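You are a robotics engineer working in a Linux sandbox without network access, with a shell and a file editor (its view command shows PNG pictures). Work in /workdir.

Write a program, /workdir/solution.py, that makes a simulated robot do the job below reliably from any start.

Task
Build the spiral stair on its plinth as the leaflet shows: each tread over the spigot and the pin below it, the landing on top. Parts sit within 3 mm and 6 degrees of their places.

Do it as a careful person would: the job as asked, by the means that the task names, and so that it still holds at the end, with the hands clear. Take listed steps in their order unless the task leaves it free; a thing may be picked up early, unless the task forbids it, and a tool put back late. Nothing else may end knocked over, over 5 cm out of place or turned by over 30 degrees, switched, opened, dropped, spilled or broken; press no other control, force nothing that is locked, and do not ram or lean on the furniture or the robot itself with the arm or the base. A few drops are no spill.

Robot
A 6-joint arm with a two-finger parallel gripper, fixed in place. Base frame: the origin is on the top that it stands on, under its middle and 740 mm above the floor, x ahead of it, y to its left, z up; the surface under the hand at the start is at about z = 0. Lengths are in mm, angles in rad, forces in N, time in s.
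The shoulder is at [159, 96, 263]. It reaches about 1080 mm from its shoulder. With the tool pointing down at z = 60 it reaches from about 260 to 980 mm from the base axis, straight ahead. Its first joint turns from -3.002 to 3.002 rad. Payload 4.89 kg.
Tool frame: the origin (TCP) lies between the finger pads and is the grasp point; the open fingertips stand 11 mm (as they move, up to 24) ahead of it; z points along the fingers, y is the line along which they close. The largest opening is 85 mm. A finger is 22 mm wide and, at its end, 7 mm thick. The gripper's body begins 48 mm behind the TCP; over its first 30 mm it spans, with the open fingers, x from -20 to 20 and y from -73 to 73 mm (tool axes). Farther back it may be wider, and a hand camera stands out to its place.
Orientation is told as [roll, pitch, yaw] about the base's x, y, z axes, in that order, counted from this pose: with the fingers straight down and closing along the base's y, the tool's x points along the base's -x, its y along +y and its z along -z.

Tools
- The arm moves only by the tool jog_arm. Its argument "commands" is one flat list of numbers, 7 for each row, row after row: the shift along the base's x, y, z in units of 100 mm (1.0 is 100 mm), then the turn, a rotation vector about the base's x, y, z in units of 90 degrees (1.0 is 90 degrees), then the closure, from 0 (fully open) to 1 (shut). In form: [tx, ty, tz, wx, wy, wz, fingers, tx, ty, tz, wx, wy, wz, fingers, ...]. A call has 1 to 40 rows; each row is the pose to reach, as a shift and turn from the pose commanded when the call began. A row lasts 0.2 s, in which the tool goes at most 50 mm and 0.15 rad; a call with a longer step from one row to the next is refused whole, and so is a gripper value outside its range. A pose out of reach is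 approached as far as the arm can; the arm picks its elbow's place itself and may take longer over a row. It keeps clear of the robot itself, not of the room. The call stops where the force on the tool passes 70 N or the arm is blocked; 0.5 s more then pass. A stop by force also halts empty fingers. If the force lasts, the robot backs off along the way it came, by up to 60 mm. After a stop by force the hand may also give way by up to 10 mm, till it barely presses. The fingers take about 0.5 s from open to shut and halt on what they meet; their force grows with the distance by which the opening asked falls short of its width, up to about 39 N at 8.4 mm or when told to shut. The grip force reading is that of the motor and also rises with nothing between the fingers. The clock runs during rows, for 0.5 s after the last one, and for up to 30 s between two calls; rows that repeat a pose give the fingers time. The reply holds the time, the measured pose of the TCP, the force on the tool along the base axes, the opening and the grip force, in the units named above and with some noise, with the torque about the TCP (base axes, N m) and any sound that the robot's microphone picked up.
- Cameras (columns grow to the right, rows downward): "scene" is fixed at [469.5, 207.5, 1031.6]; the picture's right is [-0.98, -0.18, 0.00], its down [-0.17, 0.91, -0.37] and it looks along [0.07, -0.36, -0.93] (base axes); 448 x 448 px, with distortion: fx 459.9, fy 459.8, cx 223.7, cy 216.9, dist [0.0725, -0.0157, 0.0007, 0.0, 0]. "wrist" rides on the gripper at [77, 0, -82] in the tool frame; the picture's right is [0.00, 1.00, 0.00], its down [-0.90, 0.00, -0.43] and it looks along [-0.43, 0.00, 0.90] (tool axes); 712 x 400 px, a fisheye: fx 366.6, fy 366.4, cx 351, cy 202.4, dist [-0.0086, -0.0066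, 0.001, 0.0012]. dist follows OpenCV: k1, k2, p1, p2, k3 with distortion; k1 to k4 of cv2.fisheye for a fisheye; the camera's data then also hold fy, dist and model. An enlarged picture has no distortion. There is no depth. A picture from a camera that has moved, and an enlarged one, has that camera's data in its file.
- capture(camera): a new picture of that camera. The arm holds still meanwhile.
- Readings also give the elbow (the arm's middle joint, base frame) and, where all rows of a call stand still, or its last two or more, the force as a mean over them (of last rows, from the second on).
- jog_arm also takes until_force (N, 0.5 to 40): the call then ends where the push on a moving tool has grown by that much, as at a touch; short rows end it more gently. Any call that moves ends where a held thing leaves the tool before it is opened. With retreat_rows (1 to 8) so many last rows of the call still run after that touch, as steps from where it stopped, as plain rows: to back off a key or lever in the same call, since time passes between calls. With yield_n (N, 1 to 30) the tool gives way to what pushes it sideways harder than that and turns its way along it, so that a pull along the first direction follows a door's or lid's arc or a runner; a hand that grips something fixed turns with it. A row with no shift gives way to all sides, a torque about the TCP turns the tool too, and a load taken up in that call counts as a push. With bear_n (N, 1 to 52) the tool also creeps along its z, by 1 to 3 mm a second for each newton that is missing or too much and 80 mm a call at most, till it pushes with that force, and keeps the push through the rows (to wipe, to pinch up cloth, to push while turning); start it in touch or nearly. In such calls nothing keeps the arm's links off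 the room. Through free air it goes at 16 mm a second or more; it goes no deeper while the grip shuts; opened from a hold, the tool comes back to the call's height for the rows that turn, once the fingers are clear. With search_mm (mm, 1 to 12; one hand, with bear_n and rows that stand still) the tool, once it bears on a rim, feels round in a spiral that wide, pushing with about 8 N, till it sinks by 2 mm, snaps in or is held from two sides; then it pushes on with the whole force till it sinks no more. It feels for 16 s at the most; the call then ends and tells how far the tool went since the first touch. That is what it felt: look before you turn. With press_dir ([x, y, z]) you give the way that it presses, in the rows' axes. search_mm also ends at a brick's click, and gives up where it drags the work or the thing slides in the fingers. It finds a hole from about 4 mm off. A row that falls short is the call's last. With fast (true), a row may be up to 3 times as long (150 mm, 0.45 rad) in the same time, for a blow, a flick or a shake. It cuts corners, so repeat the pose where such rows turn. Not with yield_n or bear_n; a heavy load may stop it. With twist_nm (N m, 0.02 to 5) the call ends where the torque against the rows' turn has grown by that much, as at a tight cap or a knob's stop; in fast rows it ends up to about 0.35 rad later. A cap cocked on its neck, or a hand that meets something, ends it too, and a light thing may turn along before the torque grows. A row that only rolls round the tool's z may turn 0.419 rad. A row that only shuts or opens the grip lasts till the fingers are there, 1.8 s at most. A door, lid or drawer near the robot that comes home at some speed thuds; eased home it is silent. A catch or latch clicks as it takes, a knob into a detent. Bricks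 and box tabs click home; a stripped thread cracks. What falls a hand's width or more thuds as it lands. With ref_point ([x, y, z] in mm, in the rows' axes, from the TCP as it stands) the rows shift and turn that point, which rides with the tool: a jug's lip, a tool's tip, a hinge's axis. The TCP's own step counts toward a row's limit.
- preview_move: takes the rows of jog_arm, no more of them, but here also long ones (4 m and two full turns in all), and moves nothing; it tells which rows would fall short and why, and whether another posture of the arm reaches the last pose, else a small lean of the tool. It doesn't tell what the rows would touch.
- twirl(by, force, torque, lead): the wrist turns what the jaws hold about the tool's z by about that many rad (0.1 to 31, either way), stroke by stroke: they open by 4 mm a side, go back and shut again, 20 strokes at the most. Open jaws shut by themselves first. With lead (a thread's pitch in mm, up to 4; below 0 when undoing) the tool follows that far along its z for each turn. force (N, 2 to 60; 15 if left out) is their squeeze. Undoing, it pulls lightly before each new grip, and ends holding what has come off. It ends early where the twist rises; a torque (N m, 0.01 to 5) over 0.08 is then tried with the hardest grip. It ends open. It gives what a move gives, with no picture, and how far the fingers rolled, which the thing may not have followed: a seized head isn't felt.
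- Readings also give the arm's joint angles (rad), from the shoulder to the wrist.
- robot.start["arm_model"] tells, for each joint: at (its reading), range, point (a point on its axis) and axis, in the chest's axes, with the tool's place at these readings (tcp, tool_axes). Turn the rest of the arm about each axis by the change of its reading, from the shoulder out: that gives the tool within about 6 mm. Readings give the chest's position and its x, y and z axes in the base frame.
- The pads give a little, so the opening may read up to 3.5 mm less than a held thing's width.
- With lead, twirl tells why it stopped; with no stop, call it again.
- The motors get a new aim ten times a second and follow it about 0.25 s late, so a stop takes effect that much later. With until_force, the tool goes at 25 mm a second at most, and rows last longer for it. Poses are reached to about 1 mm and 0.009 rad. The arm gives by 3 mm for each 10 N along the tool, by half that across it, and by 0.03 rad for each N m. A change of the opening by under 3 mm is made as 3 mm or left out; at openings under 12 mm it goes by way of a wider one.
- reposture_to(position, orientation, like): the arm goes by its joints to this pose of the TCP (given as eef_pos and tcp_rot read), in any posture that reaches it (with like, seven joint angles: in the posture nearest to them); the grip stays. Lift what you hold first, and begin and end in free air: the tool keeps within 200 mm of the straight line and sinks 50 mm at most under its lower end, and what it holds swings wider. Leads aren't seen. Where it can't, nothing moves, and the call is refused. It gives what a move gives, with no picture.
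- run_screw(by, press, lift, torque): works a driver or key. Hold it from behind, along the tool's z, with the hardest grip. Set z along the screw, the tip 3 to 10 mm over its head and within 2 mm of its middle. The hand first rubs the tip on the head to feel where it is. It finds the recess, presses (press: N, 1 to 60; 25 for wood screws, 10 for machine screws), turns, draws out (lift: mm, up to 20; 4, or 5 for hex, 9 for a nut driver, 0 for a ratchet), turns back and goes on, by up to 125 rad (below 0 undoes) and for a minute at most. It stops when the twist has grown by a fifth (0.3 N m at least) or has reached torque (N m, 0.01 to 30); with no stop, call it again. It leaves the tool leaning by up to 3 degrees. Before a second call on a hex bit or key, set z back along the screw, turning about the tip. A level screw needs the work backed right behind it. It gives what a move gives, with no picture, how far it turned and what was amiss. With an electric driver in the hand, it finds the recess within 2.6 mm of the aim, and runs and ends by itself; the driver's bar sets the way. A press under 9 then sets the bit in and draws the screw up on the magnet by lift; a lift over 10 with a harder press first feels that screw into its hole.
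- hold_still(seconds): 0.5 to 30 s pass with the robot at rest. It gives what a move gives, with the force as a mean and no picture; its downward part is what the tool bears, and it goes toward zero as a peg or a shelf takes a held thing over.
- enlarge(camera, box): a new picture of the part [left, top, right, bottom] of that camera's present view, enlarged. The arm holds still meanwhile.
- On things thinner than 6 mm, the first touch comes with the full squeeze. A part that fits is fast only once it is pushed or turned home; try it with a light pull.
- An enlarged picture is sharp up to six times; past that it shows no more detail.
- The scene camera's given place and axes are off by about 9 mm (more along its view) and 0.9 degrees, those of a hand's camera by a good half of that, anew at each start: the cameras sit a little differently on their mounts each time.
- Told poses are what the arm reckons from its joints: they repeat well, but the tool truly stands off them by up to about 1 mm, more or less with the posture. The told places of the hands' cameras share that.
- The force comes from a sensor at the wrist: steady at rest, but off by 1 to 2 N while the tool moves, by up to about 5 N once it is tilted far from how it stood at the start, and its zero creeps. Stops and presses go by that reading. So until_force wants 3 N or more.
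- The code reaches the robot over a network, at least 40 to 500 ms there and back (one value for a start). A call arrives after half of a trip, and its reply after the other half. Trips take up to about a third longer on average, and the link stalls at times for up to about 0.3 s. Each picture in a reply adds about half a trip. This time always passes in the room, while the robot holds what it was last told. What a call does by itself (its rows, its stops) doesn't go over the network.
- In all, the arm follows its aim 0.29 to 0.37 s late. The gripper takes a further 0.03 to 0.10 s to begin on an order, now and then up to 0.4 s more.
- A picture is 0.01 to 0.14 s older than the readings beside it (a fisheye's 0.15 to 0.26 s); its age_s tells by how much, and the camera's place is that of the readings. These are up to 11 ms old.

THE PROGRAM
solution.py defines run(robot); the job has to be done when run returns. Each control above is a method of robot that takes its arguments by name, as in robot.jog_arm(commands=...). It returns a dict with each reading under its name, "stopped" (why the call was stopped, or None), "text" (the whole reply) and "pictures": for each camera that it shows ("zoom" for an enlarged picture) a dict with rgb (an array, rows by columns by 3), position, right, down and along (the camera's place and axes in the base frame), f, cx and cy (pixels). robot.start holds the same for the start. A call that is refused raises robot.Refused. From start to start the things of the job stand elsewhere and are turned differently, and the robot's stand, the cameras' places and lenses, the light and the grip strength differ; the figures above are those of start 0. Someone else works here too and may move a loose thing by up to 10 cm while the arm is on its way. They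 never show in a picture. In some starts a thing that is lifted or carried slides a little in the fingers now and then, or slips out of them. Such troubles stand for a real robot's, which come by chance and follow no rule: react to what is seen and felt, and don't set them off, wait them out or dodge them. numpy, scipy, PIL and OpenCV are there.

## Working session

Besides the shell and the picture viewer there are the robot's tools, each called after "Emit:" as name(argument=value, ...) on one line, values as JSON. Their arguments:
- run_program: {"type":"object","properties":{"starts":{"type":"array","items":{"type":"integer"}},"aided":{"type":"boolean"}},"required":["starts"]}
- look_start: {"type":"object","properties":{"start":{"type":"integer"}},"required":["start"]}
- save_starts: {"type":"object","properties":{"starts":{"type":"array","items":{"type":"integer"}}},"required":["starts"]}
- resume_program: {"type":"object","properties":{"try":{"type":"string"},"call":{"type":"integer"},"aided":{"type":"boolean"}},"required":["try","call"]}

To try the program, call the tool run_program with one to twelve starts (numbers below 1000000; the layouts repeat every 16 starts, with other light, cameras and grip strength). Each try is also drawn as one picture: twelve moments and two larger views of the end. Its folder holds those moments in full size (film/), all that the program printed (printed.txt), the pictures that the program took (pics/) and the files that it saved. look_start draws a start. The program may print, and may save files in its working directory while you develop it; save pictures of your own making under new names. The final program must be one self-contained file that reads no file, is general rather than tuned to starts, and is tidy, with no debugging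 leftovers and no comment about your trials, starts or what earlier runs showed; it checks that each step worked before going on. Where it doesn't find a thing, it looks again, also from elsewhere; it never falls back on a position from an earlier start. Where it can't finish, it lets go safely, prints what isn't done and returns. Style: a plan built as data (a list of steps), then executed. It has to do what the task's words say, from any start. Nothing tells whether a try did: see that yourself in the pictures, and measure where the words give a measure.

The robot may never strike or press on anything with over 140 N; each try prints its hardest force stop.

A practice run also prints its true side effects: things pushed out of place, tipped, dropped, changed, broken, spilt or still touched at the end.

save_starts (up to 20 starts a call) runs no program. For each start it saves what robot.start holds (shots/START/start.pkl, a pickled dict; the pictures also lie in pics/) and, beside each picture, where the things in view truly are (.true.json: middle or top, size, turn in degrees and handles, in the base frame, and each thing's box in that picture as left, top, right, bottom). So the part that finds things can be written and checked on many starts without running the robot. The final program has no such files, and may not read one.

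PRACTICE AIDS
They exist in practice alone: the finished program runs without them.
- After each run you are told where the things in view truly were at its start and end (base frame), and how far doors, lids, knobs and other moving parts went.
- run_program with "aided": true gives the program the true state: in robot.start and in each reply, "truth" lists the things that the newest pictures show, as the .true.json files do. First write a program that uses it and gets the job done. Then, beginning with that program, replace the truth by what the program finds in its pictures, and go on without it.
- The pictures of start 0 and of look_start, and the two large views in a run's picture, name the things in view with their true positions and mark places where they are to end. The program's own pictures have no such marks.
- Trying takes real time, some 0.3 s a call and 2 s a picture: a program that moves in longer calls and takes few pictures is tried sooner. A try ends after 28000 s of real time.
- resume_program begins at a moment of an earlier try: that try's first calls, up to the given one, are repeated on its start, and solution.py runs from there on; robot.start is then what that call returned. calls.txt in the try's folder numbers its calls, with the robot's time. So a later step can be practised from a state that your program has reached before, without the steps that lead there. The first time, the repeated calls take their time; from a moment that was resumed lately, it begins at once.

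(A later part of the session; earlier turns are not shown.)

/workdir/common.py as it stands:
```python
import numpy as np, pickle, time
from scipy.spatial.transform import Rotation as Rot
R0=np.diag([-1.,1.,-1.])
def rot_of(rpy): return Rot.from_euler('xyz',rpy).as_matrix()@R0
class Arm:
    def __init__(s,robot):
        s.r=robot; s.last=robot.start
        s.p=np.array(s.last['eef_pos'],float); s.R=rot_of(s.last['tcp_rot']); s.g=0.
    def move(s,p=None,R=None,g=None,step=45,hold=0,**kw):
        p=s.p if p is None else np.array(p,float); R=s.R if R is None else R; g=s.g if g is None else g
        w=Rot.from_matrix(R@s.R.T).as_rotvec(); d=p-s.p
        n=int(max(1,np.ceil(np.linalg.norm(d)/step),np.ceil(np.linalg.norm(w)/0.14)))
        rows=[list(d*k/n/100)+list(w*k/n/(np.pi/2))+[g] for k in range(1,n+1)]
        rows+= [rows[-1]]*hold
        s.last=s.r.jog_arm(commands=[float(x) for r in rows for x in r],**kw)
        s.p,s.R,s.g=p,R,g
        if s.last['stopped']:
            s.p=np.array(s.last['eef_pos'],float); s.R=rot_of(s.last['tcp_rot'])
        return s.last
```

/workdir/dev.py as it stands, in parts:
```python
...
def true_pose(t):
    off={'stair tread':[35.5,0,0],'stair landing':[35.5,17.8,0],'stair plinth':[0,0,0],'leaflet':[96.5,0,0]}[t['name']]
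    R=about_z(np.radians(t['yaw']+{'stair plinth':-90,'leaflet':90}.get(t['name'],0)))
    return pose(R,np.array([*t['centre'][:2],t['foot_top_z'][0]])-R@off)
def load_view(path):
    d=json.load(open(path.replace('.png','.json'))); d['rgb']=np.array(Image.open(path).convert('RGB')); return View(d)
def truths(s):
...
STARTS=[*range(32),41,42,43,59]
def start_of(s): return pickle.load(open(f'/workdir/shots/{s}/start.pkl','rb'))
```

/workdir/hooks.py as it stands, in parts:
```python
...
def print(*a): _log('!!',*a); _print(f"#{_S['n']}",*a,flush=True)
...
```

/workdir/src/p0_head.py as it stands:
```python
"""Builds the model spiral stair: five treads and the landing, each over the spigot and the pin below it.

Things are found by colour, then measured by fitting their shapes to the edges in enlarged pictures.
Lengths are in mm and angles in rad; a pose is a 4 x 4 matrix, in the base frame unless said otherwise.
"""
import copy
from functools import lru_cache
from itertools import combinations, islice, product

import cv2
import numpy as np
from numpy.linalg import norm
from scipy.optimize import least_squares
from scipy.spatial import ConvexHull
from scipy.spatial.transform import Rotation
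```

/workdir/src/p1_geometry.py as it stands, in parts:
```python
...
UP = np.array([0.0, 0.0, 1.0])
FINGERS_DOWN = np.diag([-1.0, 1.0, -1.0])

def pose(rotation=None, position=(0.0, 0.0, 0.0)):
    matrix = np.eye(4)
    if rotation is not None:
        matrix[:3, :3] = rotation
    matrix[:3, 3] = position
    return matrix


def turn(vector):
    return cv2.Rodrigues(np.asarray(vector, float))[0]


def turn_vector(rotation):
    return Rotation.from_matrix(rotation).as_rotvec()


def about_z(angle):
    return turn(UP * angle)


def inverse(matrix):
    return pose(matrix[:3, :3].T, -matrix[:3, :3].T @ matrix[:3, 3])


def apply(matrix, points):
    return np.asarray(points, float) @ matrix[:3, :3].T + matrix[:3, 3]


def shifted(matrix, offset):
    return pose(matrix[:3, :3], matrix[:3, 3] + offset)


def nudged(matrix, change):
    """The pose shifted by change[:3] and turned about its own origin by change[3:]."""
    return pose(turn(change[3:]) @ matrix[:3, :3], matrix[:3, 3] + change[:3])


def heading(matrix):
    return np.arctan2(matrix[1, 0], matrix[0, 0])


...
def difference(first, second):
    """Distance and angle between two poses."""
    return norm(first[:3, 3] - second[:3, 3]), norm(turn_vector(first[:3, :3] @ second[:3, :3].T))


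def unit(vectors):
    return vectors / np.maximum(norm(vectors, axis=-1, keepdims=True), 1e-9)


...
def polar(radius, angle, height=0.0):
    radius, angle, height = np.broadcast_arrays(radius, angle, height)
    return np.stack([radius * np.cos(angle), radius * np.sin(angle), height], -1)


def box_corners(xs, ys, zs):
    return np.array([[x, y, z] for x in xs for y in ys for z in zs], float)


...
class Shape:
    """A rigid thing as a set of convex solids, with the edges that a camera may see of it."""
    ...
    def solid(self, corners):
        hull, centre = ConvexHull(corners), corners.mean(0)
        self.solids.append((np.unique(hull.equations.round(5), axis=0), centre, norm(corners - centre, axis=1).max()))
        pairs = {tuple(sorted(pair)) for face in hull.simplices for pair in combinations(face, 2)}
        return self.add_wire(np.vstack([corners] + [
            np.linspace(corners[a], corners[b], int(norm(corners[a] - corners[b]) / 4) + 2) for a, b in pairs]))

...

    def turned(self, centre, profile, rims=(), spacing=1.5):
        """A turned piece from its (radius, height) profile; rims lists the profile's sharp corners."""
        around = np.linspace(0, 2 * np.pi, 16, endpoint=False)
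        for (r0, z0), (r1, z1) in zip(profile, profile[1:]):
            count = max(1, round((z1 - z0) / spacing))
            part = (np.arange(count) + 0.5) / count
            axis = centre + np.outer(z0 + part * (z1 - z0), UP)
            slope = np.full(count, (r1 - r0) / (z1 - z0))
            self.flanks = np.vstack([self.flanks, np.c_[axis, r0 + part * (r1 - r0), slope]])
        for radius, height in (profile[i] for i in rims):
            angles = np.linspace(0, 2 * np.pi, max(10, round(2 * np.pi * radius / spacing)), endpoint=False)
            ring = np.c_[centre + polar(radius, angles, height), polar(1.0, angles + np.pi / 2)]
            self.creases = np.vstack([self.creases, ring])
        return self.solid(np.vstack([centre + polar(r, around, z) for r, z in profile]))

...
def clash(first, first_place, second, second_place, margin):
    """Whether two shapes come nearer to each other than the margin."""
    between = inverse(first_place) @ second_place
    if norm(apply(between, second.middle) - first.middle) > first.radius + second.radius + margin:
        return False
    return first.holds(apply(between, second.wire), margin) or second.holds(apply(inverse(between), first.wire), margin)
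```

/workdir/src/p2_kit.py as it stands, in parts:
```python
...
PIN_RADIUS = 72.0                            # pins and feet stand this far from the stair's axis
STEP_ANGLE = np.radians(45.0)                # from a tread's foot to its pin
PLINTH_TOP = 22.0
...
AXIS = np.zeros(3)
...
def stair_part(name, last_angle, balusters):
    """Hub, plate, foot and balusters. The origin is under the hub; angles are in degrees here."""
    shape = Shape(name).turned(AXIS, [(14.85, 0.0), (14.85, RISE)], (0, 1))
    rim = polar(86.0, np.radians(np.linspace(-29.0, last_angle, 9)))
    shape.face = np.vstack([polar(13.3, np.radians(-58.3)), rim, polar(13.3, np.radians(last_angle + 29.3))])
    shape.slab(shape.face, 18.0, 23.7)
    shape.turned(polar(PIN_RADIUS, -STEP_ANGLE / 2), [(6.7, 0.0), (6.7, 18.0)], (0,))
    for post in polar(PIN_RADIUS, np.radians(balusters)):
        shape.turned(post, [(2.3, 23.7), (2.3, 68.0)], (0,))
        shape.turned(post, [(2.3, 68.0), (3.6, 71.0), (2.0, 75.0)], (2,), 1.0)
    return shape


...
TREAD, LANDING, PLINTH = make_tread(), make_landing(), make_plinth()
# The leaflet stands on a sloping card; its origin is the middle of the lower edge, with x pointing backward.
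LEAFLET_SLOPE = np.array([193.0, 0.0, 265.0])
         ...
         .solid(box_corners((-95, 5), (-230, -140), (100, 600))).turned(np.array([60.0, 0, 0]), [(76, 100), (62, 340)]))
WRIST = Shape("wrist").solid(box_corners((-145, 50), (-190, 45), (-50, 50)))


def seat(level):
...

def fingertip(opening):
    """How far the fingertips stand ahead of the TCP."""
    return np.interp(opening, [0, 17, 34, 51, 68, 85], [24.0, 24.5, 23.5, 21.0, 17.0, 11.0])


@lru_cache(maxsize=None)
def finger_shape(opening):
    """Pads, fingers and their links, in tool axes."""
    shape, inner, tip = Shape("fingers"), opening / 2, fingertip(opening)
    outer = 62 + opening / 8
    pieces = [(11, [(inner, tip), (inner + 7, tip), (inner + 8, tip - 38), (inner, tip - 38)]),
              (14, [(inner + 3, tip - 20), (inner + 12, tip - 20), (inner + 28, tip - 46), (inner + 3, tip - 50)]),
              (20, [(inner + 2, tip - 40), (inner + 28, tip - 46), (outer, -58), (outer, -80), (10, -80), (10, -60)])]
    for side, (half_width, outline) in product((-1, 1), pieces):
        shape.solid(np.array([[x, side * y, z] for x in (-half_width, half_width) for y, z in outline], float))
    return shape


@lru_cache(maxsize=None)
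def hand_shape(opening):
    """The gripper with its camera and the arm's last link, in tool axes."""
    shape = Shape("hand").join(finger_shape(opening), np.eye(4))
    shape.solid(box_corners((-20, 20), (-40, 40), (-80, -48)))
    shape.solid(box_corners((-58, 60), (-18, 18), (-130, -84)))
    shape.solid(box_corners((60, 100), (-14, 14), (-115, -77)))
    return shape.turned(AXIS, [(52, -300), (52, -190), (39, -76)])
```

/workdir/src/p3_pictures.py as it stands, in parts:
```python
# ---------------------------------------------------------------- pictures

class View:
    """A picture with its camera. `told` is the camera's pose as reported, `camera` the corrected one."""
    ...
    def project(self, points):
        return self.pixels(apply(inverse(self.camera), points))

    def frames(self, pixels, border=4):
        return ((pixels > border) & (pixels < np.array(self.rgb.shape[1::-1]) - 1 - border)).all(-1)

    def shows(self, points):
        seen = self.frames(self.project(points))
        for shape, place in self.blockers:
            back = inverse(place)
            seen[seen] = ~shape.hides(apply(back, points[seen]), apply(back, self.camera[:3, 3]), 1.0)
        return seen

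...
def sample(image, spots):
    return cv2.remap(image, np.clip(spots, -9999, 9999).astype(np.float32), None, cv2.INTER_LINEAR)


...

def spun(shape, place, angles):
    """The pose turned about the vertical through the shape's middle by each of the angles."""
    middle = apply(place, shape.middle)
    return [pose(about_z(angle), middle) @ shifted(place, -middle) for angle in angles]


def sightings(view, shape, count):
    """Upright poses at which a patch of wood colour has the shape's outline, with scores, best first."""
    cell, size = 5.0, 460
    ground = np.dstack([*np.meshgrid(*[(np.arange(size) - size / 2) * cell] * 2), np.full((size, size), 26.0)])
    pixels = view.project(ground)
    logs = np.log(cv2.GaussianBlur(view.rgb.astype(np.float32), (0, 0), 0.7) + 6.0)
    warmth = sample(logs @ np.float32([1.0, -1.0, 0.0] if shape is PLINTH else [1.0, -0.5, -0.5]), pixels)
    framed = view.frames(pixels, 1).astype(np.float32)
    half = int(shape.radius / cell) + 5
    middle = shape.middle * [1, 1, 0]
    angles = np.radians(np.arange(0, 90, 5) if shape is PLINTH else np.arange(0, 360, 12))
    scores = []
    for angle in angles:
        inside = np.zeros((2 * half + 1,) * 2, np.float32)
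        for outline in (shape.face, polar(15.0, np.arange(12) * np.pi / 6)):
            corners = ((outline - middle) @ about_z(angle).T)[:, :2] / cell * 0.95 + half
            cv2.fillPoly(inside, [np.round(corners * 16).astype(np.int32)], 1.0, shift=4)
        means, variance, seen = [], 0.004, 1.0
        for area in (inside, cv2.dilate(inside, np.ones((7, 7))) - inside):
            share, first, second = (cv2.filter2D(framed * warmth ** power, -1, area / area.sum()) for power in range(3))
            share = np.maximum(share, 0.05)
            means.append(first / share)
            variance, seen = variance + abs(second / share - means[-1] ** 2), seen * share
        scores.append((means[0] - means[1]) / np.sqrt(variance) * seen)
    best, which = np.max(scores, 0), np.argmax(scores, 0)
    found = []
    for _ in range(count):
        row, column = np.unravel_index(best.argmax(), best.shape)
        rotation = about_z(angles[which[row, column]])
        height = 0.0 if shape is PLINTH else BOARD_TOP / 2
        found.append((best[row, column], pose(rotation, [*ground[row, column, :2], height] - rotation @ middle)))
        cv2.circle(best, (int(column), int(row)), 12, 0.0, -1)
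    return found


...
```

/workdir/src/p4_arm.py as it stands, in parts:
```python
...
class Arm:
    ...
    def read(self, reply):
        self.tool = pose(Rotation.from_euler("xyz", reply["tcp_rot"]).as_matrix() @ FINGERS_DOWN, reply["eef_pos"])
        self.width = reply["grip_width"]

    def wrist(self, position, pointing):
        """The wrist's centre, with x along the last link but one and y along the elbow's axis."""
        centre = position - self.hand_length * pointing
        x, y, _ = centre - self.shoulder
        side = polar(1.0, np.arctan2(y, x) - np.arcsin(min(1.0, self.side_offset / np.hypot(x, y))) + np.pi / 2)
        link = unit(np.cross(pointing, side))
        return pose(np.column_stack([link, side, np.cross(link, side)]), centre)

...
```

```bash
cd /workdir && cp -r src src_v1 && python - <<'E'
s=open('src/p1_geometry.py').read()
s=s.replace('''    def turned(self, centre, profile''','''    def ring(self, centre, radius, spacing=1.5):
        angles = np.linspace(0, 2 * np.pi, max(10, round(2 * np.pi * radius / spacing)), endpoint=False)
        self.creases = np.vstack([self.creases, np.c_[centre + polar(radius, angles), polar(1.0, angles + np.pi / 2)]])
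        return self

    def turned(self, centre, profile''')
s=s.replace('''            angles = np.linspace(0, 2 * np.pi, max(10, round(2 * np.pi * radius / spacing)), endpoint=False)
            ring = np.c_[centre + polar(radius, angles, height), polar(1.0, angles + np.pi / 2)]
            self.creases = np.vstack([self.creases, ring])
''','''            self.ring(centre + UP * height, radius, spacing)
''')
s=s.replace('''def heading(matrix):''','''def swung(matrix, centre, angle):
    """The pose turned about the vertical through the centre."""
    return pose(about_z(angle), centre) @ shifted(matrix, -centre)


def heading(matrix):''')
open('src/p1_geometry.py','w').write(s)

s=open('src/p2_kit.py').read()
s=s.replace('''    shape.turned(polar(PIN_RADIUS, -STEP_ANGLE / 2), [(6.7, 0.0), (6.7, 18.0)], (0,))
''','''    foot = polar(PIN_RADIUS, -STEP_ANGLE / 2)
    shape.turned(foot, [(6.7, 0.0), (6.7, 18.0)], (0,)).ring(foot, 3.4).ring(AXIS, 6.4)
''')
s=s.replace('''def fingertip(opening):''','''@lru_cache(maxsize=None)
def stances(shape):
    """How a part may be turned when it rests: upright, on either side, upside down."""
    tips = [(0, 0), (90, -109), (90, 144), (170, 18)] if shape is LANDING else [(0, 0), (90, -109), (90, 109), (133, 109)]
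    return [turn(polar(angle, toward + np.pi / 2)) for angle, toward in np.radians(tips)]


def resting(shape, rotation, spot):
    """The pose of a part that is turned so and rests on the spot, with its middle over it."""
    middle, lowest = rotation @ shape.middle, (shape.wire @ rotation[2]).min()
    return pose(rotation, spot - [middle[0], middle[1], lowest])


def fingertip(opening):''')
s=s.replace('''WRIST = Shape("wrist").solid(box_corners((-145, 50), (-190, 45), (-50, 50)))
''','''WRIST = Shape("wrist").solid(box_corners((-145, 50), (-190, 45), (-50, 50)))
FOREARM = Shape("forearm").solid(box_corners((0, 390), (-45, 55), (-45, 45)))
''')
open('src/p2_kit.py','w').write(s)

s=open('src/p3_pictures.py').read()
a=s.index('def spun(')
s=s[:a]+'''def spun(shape, place, angles):
    """The pose turned about the vertical through the shape's middle by each of the angles."""
    return [swung(place, apply(place, shape.middle), angle) for angle in angles]


CELL = 5.0                                   # of a map of the bench, at the height of the plates
BENCH_MAP = np.dstack([*np.meshgrid(*[np.arange(-1150, 1150, CELL)] * 2), np.full((460, 460), 24.0)])


def colour_map(view, weights):
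    """A mix of the logarithms of red, green and blue on the map, and which cells are in the picture."""
    pixels = view.project(BENCH_MAP)
    logs = np.log(cv2.GaussianBlur(view.rgb.astype(np.float32), (0, 0), 0.8) + 6.0)
    return sample(logs @ np.float32(weights), pixels), view.frames(pixels, 1)


def patches(view):
    """Spots where something of a part's size, and not yet known, is yellower than its ground. Clearest first."""
    yellow, framed = colour_map(view, (0.6, 0.4, -1.0))
    yellow = cv2.GaussianBlur(np.where(framed, yellow, np.median(yellow[framed])), (0, 0), 0.8)
    relief = cv2.morphologyEx(yellow, cv2.MORPH_TOPHAT, cv2.getStructuringElement(cv2.MORPH_ELLIPSE, (21, 21)))
    raised = framed & (relief > 0.12)
    raised[raised] = view.shows(BENCH_MAP[raised])
    scores = cv2.GaussianBlur(np.tanh(relief / 0.5) * raised, (0, 0), 3.2)
    peaks = (scores == cv2.dilate(scores, np.ones((11, 11)))) & (scores > 0.22)
    return list(BENCH_MAP[peaks][np.argsort(-scores[peaks])])


def plinth_sighting(view):
    """How clearly a square of the plinth's size is redder than what is around it, and its pose."""
    red, framed = colour_map(view, (1.0, -1.0, 0.0))
    half, best = int(PLINTH.radius / CELL) + 5, (0.0, None)
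    for angle in np.radians(np.arange(0, 90, 5)):
        inside = np.zeros((2 * half + 1,) * 2, np.float32)
        corners = (PLINTH.face @ about_z(angle).T)[:, :2] / CELL * 0.95 + half
        cv2.fillPoly(inside, [np.round(corners * 16).astype(np.int32)], 1.0, shift=4)
        means, variance, seen = [], 0.004, 1.0
        for area in (inside, cv2.dilate(inside, np.ones((7, 7))) - inside):
            share, first, second = (cv2.filter2D(framed * red ** power, -1, area / area.sum()) for power in range(3))
            share = np.maximum(share, 0.05)
            means.append(first / share)
            variance, seen = variance + abs(second / share - means[-1] ** 2), seen * share
        scores = (means[0] - means[1]) / np.sqrt(variance) * seen
        if scores.max() > best[0]:
            best = scores.max(), pose(about_z(angle), BENCH_MAP.reshape(-1, 3)[scores.argmax()] * LEVEL)
    return best


def leaflet_pose(views, plinth):
    """The pose near the plinth at which the leaflet's outline best parts white from what is darker."""
    ups, sides = np.linspace(0.08, 0.92, 6), np.linspace(-185, 185, 8)
    whites = [np.log(cv2.medianBlur(np.ascontiguousarray(view.rgb.min(2)), 3) + np.float32(8)) for view in views]

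    def outline(inset):
        spots = [(up, side * (210 - inset)) for up in ups for side in (-1, 1)]
        spots += [(up, side) for up in (inset / 328, 1 - inset / 328) for side in sides]
        return np.array([up * LEAFLET_SLOPE + [0, side, 0] for up, side in spots])

    def best_near(origin, degrees, backs, asides, inset):
        offsets, best = box_corners(backs, asides, (0,))[:, None], (-np.inf, None)
        for angle in np.radians(degrees):
            facing, scores = origin @ pose(about_z(angle)), 0.0
            for view, white in zip(views, whites):
                inside, outside = (view.project(apply(facing, offsets + outline(way * inset))) for way in (1, -1))
                contrast = np.clip(sample(white, inside) - sample(white, outside) - 0.25, -0.3, 0.5)
                scores = scores + (contrast * view.frames(inside, 1) * view.frames(outside, 1)).sum(1)
            if scores.max() > best[0]:
                best = scores.max(), facing @ pose(None, offsets[scores.argmax(), 0])
        return best[1]

    rough = best_near(plinth, np.arange(0, 360, 3), np.arange(50, 340, 10), np.arange(-204, 205, 12), 13)
    return best_near(rough, np.arange(-6, 6.1, 0.75), np.arange(-18, 19, 3), np.arange(-36, 37, 3), 6)
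'''
open('src/p3_pictures.py','w').write(s)
s=open('src/p1_geometry.py').read()
s=s.replace('''FINGERS_DOWN =''','''LEVEL = np.array([1.0, 1.0, 0.0])            # a factor that takes the height out of a vector
FINGERS_DOWN =''')
open('src/p1_geometry.py','w').write(s)
E
cat > t6.py <<'E'
from dev import *
import re
def test(v,T,tag,wrist):
    L=true_pose([t for t in T if t['name']=='leaflet'][0]); P=true_pose([t for t in T if t['name']=='stair plinth'][0])
    v.blockers=[(PLINTH,P)]
    if wrist:
        tool=v.told@inverse(MOUNT); v.blockers.append((finger_shape(84),tool))
    ps=[p for p in patches(v) if norm(p-P[:3,3])<650 and apply(inverse(L),p)[0]<(0 if abs(apply(inverse(L),p)[1])<210 else 200)]
    parts=[np.array([*t['centre'][:2],26]) for t in T if t['name'] in('stair tread','stair landing')]
    vis=[p for p in parts if v.shows(p+box_corners((-25,25),(-25,25),(0,))).all() and (not wrist or norm((p-v.camera[:3,3])[:2])<330)]
    d=[min([norm(q-p) for q in ps]+[999]) for p in vis]
    false=[(apply(inverse(L),q)[:2].round().tolist()) for q in ps if min(norm(q-p) for p in parts)>60]
    return d,false
d0=start_of(0); MOUNT=inverse(pose(FINGERS_DOWN,d0['eef_pos']))@View(d0['pictures']['wrist']).told
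tot={'scene':[], 'wrist':[]}; F={'scene':[], 'wrist':[]}; N={'scene':0,'wrist':0}
for s in STARTS:
    T=truths(s); d=start_of(s); vs=[(c,View(d['pictures'][c]),c) for c in('scene','wrist')]
    for r in glob.glob(f'runs/01[01]_start{s}'):
        vs+=[('wrist',load_view(f),f) for f in sorted(glob.glob(r+'/pics/*wrist.png'))[1:(12 if s==9 else 7)]]
    for c,v,tag in vs:
        dd,false=test(v,T,tag,c=='wrist'); tot[c]+=dd; F[c]+=false; N[c]+=1
        if max(dd+[0])>55: print(s,tag,np.round(dd))
for c in tot: print(c,N[c],len(tot[c]),np.percentile(tot[c],[50,90,97]),'false',len(F[c]),'in the middle',len([f for f in F[c] if abs(f[1])<400]),[f for f in F[c] if abs(f[1])<400][::6][:25])
E
time python t6.py
```

```text
5 scene [ 22.   9.  28.  21.  12. 143.]
7 scene [20. 14. 57. 43. 39. 24.]
9 runs/011_start9/pics/031_wrist.png [136.  31.]
20 scene [63. 49. 48. 12. 14. 23.]
22 scene [34. 15. 75. 25. 23. 10.]
24 scene [137.  18.  35.  18.  23.  20.]
26 scene [  9.  38. 124.   8.  35.  17.]
scene 36 216 [22.79 37.48 54.22] false 197 in the middle 101 [[123.0, -335.0], [60.0, 259.0], [-225.0, -26.0], [76.0, 222.0], [-290.0, 110.0], [-72.0, -62.0], [-107.0, 102.0], [-54.0, 65.0], [-74.0, 73.0], [-290.0, 92.0], [-250.0, 317.0], [-94.0, -50.0], [-61.0, 63.0], [-396.0, 340.0], [-53.0, -60.0], [179.0, 353.0], [-300.0, 345.0]]
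wrist 131 204 [18.07 31.38 37.15] false 581 in the middle 397 [[-62.0, -48.0], [-68.0, -68.0], [-62.0, -43.0], [-209.0, -83.0], [-88.0, 53.0], [-84.0, -92.0], [-229.0, 68.0], [-111.0, 13.0], [-429.0, -382.0], [-469.0, -393.0], [60.0, 329.0], [-86.0, -36.0], [-86.0, 224.0], [-236.0, -46.0], [-140.0, 127.0], [-274.0, -18.0], [-140.0, -23.0], [-124.0, 102.0], [-224.0, 59.0], [-121.0, -68.0], [-256.0, -61.0], [126.0, 315.0], [-334.0, 345.0], [-234.0, -65.0], [-244.0, -80.0]]
real	0m8.131s
user	0m7.582s
sys	0m0.652s
```

```bash
cd /workdir && sed -i 's/np.full((460, 460), 24.0)/np.full((460, 460), 21.0)/' src/p3_pictures.py && python t6.py | tail -2 | cut -c1-400 && cat > src/p4_arm.py <<'E'
# ---------------------------------------------------------------- the arm

FULL_OPENING = 85.0
ROWS_IN_A_CALL = 28
SPIN_LIMIT = 2.97                            # of the last joint
ELBOW_SPAN = (158.0, 808.0)                  # usable distances from the shoulder to the forearm's end
ELBOW_REAR = -105.0                          # the elbow stays over the stand, as a wall may be right behind it
POST_ROOM = 98.0                             # kept between the stand's post and the middle of the arm's links


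class Setback(Exception):
    """A step did not work as meant."""


def line(start, end, step):
    """Poses along the straight way and the shortest turn, without the first."""
    change = np.r_[end[:3, 3] - start[:3, 3], turn_vector(end[:3, :3] @ start[:3, :3].T)]
    count = int(max(norm(change[:3]) / step, norm(change[3:]) / 0.1)) + 1
    return [nudged(start, change * (k + 1) / count) for k in range(count)]


class Arm:
    """Moves the tool through poses, and knows which of them the arm reaches in its elbow-up posture."""

    def __init__(self, robot):
        self.robot = robot
        self.read(robot.start)
        self.commanded = self.tool
        self.opening = float(np.clip(self.width, 0.0, FULL_OPENING))
        model = robot.start["arm_model"]
        points, axes = np.array(model["point"]), np.array(model["axis"])
        flat = points - np.outer(points @ axes[1], axes[1])
        wrist = points[5] + axes[5] * ((points[6] - points[5]) @ axes[5])
        self.shoulder = points[0] + robot.start["chest position"]
        self.upper_length, self.fore_length = norm(flat[3] - flat[1]), norm(flat[4] - flat[3])
        self.upper_offset, self.wrist_offset = (points[[1, 5]] - points[0]) @ axes[1]
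        self.wrist_link, self.hand_length = norm(wrist - points[5]), norm(model["tcp"] - wrist)

    def read(self, reply):
        self.tool = pose(Rotation.from_euler("xyz", reply["tcp_rot"]).as_matrix() @ FINGERS_DOWN, reply["eef_pos"])
        self.width = reply["grip_width"]
        return reply

    def outward(self, point):
        return (point - self.shoulder) * LEVEL

    def wrist(self, position, pointing):
        """The wrist's centre, with x along the last link but one and y along the elbow's axis."""
        centre = position - self.hand_length * pointing
        x, y, _ = centre - self.shoulder
        bearing = np.arctan2(y, x) - np.arcsin(min(1.0, self.wrist_offset / np.hypot(x, y)))
        side = np.array([-np.sin(bearing), np.cos(bearing), 0.0])
        return frame(unit(cross(pointing, side)), side, centre)

    def forearm(self, wrist):
        """The forearm's end, with x toward the elbow and y along the elbow's axis."""
        side, end = wrist[:3, 1], apply(wrist, [-self.wrist_link, -self.wrist_offset, 0.0])
        span = norm(end - self.shoulder)
        cosine = (span ** 2 + self.fore_length ** 2 - self.upper_length ** 2) / (2 * span * self.fore_length)
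        return frame(turn(side * np.arccos(np.clip(cosine, -1, 1))) @ (self.shoulder - end) / span, side, end)

    def spin(self, tool):
        """The last joint's angle at a pose of the tool."""
        link = self.wrist(tool[:3, 3], tool[:3, 2])[:3, 0]
        return np.arctan2(link @ tool[:3, 1], -link @ tool[:3, 0])

    def tool_at(self, position, pointing, spin):
        link = self.wrist(position, pointing)[:3, 0]
        return frame(-link, cross(link, pointing), position) @ pose(about_z(spin))

    def reaches(self, tool):
        wrist = self.wrist(tool[:3, 3], tool[:3, 2])
        link, side, forearm = wrist[:3, 0], wrist[:3, 1], self.forearm(wrist)
        ahead, back, end = cross(side, UP), forearm[:3, 0], forearm[:3, 3] - self.shoulder
        if not ELBOW_SPAN[0] < norm(end) < ELBOW_SPAN[1] or end @ ahead < 30 or abs(side @ tool[:3, 2]) > 0.86:
            return False
        elbow = forearm[:3, 3] + self.fore_length * back
        links = np.array([elbow, elbow, (elbow + self.shoulder) / 2]) + np.outer([0, 1, 1], self.upper_offset * side)
        if (elbow - self.shoulder) @ ahead < 0 and links[:, 0].min() < ELBOW_REAR:
            return False
        pitch = np.arctan2(-back @ ahead, -back[2]) % (2 * np.pi) + np.arctan2(link[2], link @ ahead)
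        return (norm((links - POST) * LEVEL, axis=1).min() > POST_ROOM and 0.3 < pitch < 4.3
                and abs(np.arctan2(ahead[1], ahead[0])) < 2.9 and abs(self.spin(tool)) < SPIN_LIMIT)

    def swing(self, start, end, step):
        """Poses along a straight way on which the last joint turns evenly, so never through its end."""
        first, last = (np.r_[tool[:3, 3], tool[:3, 2], self.spin(tool)] for tool in (start, end))
        count = int(norm(end[:3, 3] - start[:3, 3]) / step) + 1
        while True:
            path = [self.tool_at(mix[:3], unit(mix[3:6]), mix[6]) for mix in np.linspace(first, last, count + 1)]
            widest = max(difference(a, b)[1] for a, b in zip(path, path[1:]))
            if widest < 0.135 or count > 150:
                return path[1:]
            count = min(int(count * widest / 0.13) + 1, 151)

    def rows(self, path):
        """The path as the rows of a move, with turns counted on past half a circle."""
        rows, rotation = [], np.zeros(3)
        for tool in path:
            short = turn_vector(tool[:3, :3] @ self.commanded[:3, :3].T)
            long = short - 2 * np.pi * unit(short)
            rotation = long if norm(long - rotation) < norm(short - rotation) else short
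            rows += [*(tool - self.commanded)[:3, 3] / 100, *rotation / (np.pi / 2), 1 - self.opening / FULL_OPENING]
        return [float(number) for number in rows]

    def allows(self, path):
        """Asks the robot whether it can follow the path."""
        picked = path[::-1][::len(path) // 39 + 1][::-1]
        try:
            return "fall short" not in self.robot.preview_move(commands=self.rows(picked))["text"]
        except self.robot.Refused:
            return False

    def jog(self, path, **options):
        """One call's worth of a move. Returns why it did not get to the end, if so."""
        for rows in (path, path[-1:] * 3):
            reply = self.read(self.robot.jog_arm(commands=self.rows(rows), **options))
            self.commanded = path[-1]
            if reply["stopped"] or "out of reach" in reply["text"]:
                break
            if alike(self.tool, self.commanded, 7.0, 0.04):
                return None
        self.commanded = self.tool
        return reply["stopped"] or "the arm fell short"

    def follow(self, path, **options):
        """Moves through the poses and lets the arm settle. Returns why it stopped early, if it did."""
        path = path if options else path + path[-1:]
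        pieces = (path[first:first + ROWS_IN_A_CALL] for first in range(0, len(path), ROWS_IN_A_CALL))
        return next(filter(None, (self.jog(piece, **options) for piece in pieces)), None)

    def move(self, path, **options):
        reason = self.follow(path, **options)
        if reason:
            raise Setback(reason)

    def slide(self, goal, step=20.0, **options):
        """Goes straight from the commanded pose to the goal, or as far as it gets."""
        return self.follow(line(self.commanded, goal, step), **options)

    def set_opening(self, opening):
        self.opening = opening
        self.follow([self.commanded] * 2)
E
python - <<'E'
s=open('src/p1_geometry.py').read()
s=s.replace('''def turn(vector):''','''def cross(a, b):
    return np.array([a[1] * b[2] - a[2] * b[1], a[2] * b[0] - a[0] * b[2], a[0] * b[1] - a[1] * b[0]])


def frame(x_axis, y_axis, position):
    return pose(np.array([x_axis, y_axis, cross(x_axis, y_axis)]).T, position)


def turn(vector):''',1)
s=s.replace('''def unit(vectors):''','''def alike(first, second, distance, angle):
    return bool(np.less(difference(first, second), (distance, angle)).all())


def unit(vectors):''',1)
open('src/p1_geometry.py','w').write(s)
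s=open('src/p2_kit.py').read()
a=s.index('STAND = '); b=s.index('WRIST = ')
s=s[:a]+'''POST = np.array([-45.0, -185.0, 0.0])        # stands on the robot's own base plate
STAND = (Shape("robot's stand").solid(box_corners((-110, 138), (-238, 110), (68, 100)))
         .solid(POST + box_corners((-50, 50), (-45, 45), (100, 600)))
         .turned(np.array([60.0, 0.0, 0.0]), [(76, 100), (62, 340)]))
'''+s[b:]
s=s.replace('''# The leaflet stands''','''STAIRWELL = Shape("room for the stair").turned(AXIS, [(90.0, PLINTH_TOP), (90.0, 300.0)])
# The leaflet stands''')
open('src/p2_kit.py','w').write(s)
E
cat > src/p5_grips.py <<'E'
# ---------------------------------------------------------------- grips

APPROACH = 85.0                              # length of the straight way into and out of a grip
MOST_LEAN = np.radians(58.0)                 # of the tool near the bench
MOST_ROCK = np.radians(33.0)                 # a part let go at this tilt still rocks onto its base

# A round piece on a part's axis: its width, the height at which it is taken, how far past the axis the
# fingertips may go, its cost, and whether it is held firmly enough to set the part on the stair.
Handle = namedtuple("Handle", "width height depths cost firm")
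HUB = Handle(30, 15.0, (9.0, 5.5), 1.0, True)
HUB_END = Handle(30, 6.0, (9.0, 5.5, 3.0), 3.0, False)
SPIGOT = Handle(12, 30.0, (7.0, 4.8, 3.3, 2.0), 4.0, False)
NEWEL = Handle(14, 47.0, (18.0, 8.0, 4.0), 0.0, True)
SWIVELS = (-8, 8, -172, 172, *range(-165, 181, 15))
PITCHES = (0, *(side * pitch for pitch in (8, 16, 24, 32, 40, 50, 60, 75, 90, 105, 120, 135, 150) for side in (-1, 1)))


class Grip:
    """A way to hold a part across a handle, with the tool swivelled about it and pitched (in degrees)."""

    def __init__(self, shape, handle, swivel, pitch):
        self.shape, self.handle, self.width, self.opening = shape, handle, handle.width, handle.width + 16
        self.rotation = about_z(np.radians(swivel + 180)) @ FINGERS_DOWN @ turn([0, np.radians(pitch), 0])
        askew = abs(swivel - (15 if shape is LANDING else 0))
        self.cost = handle.cost + min(askew / 60, 0.6 + askew / 300)
        self.firm = handle.firm and askew <= 45 and abs(pitch) <= 32     # and the part is in the camera's view
        self.tool = self.tool_for(handle.depths[1], 0.0)                 # in the part's axes

    def tool_for(self, depth, aside):
        return pose(self.rotation, UP * self.handle.height - self.rotation @ [aside, 0, fingertip(self.width) - depth])

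    @cached_property
    def variants(self):
        """The grip with the handle at those places on the pads at which the hand meets no more of the part."""
        off_plate = 3.0 * self.rotation[0, 0] if self.handle is HUB else 0.0
        asides = sorted((0.0, -3.0, 3.0, -6.0, 6.0, -8.5, 8.5), key=lambda aside: abs(aside - off_plate))
        found = []
        for rank, depth in enumerate(self.handle.depths):
            for aside in islice((aside for aside in asides if self.fits(self.tool_for(depth, aside))), 2):
                found.append(copy.copy(self))
                found[-1].tool = self.tool_for(depth, aside)
                found[-1].cost += 0.8 * rank + (aside - off_plate) ** 2 / 60
        return sorted(found, key=lambda grip: grip.cost)

    def fits(self, tool):
        ways = [(self.width + 2, 0.0, 1.0)] + [(self.opening, back, 0.6) for back in (0, 10, 20, 35, 50, 65)]
        return not any(clash(self.shape, np.eye(4), hand_shape(opening), backed(tool, back), margin)
                       for opening, back, margin in ways)


@lru_cache(maxsize=None)
def grips(shape):
    handles = (NEWEL if shape is LANDING else SPIGOT, HUB, HUB_END)
    return [Grip(shape, *choice) for choice in product(handles, SWIVELS, PITCHES)]


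def backed(tool, distance):
    return shifted(tool, -distance * tool[:3, 2])


def slant(pointing):
    """A direction's angle from straight down."""
    return np.arccos(np.clip(-pointing[2], -1.0, 1.0))


def as_set_down(stance, pointing):
    """A part's stance, tilted as far as needed for a tool that points so in the part's axes."""
    pointing = stance @ pointing
    return turn(unit(cross(pointing, -UP)) * max(slant(pointing) - MOST_LEAN, 0.0)) @ stance
E
sed -i 's/^from functools import lru_cache/from collections import namedtuple\nfrom functools import cached_property, lru_cache/' src/p0_head.py; python --version; python - <<'E'
import pickle
print(pickle.load(open('/workdir/shots/0/start.pkl','rb')).keys())
E
grep -n "capture\|enlarge" common.py | head
```

```text
scene 36 216 [23.47 38.43 54.41] false 160 in the middle 61 [[123.0, -330.0], [-364.0, 352.0], [-370.0, 352.0], [-542.0, -360.0], [-574.0, 5.0], [186.0, 362.0], [-164.0, -53.0], [-54.0, 70.0], [172.0, -227.0], [-461.0, 363.0], [124.0, 235.0]]
wrist 131 204 [18.41 30.91 37.34] false 326 in the middle 143 [[-677.0, 243.0], [21.0, -382.0], [-708.0, 143.0], [-469.0, -398.0], [-120.0, 194.0], [-334.0, 387.0], [-740.0, 167.0], [132.0, 315.0], [82.0, 305.0], [-664.0, -77.0], [76.0, 252.0], [-568.0, -190.0], [36.0, 360.0], [-397.0, -11.0], [-410.0, 370.0], [-522.0, -395.0], [176.0, 210.0], [80.0, 259.0], [92.0, 223.0], [-422.0, 381.0], [-576.0
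Python 3.13.15
dict_keys(['stopped', 'text', 'clock', 'eef_pos', 'tcp_rot', 'ft_force', 'wrist_torque', 'grip_width', 'finger_force', 'joint angles', 'elbow', 'chest position', 'chest axes', 'pictures', 'arm_model'])
```

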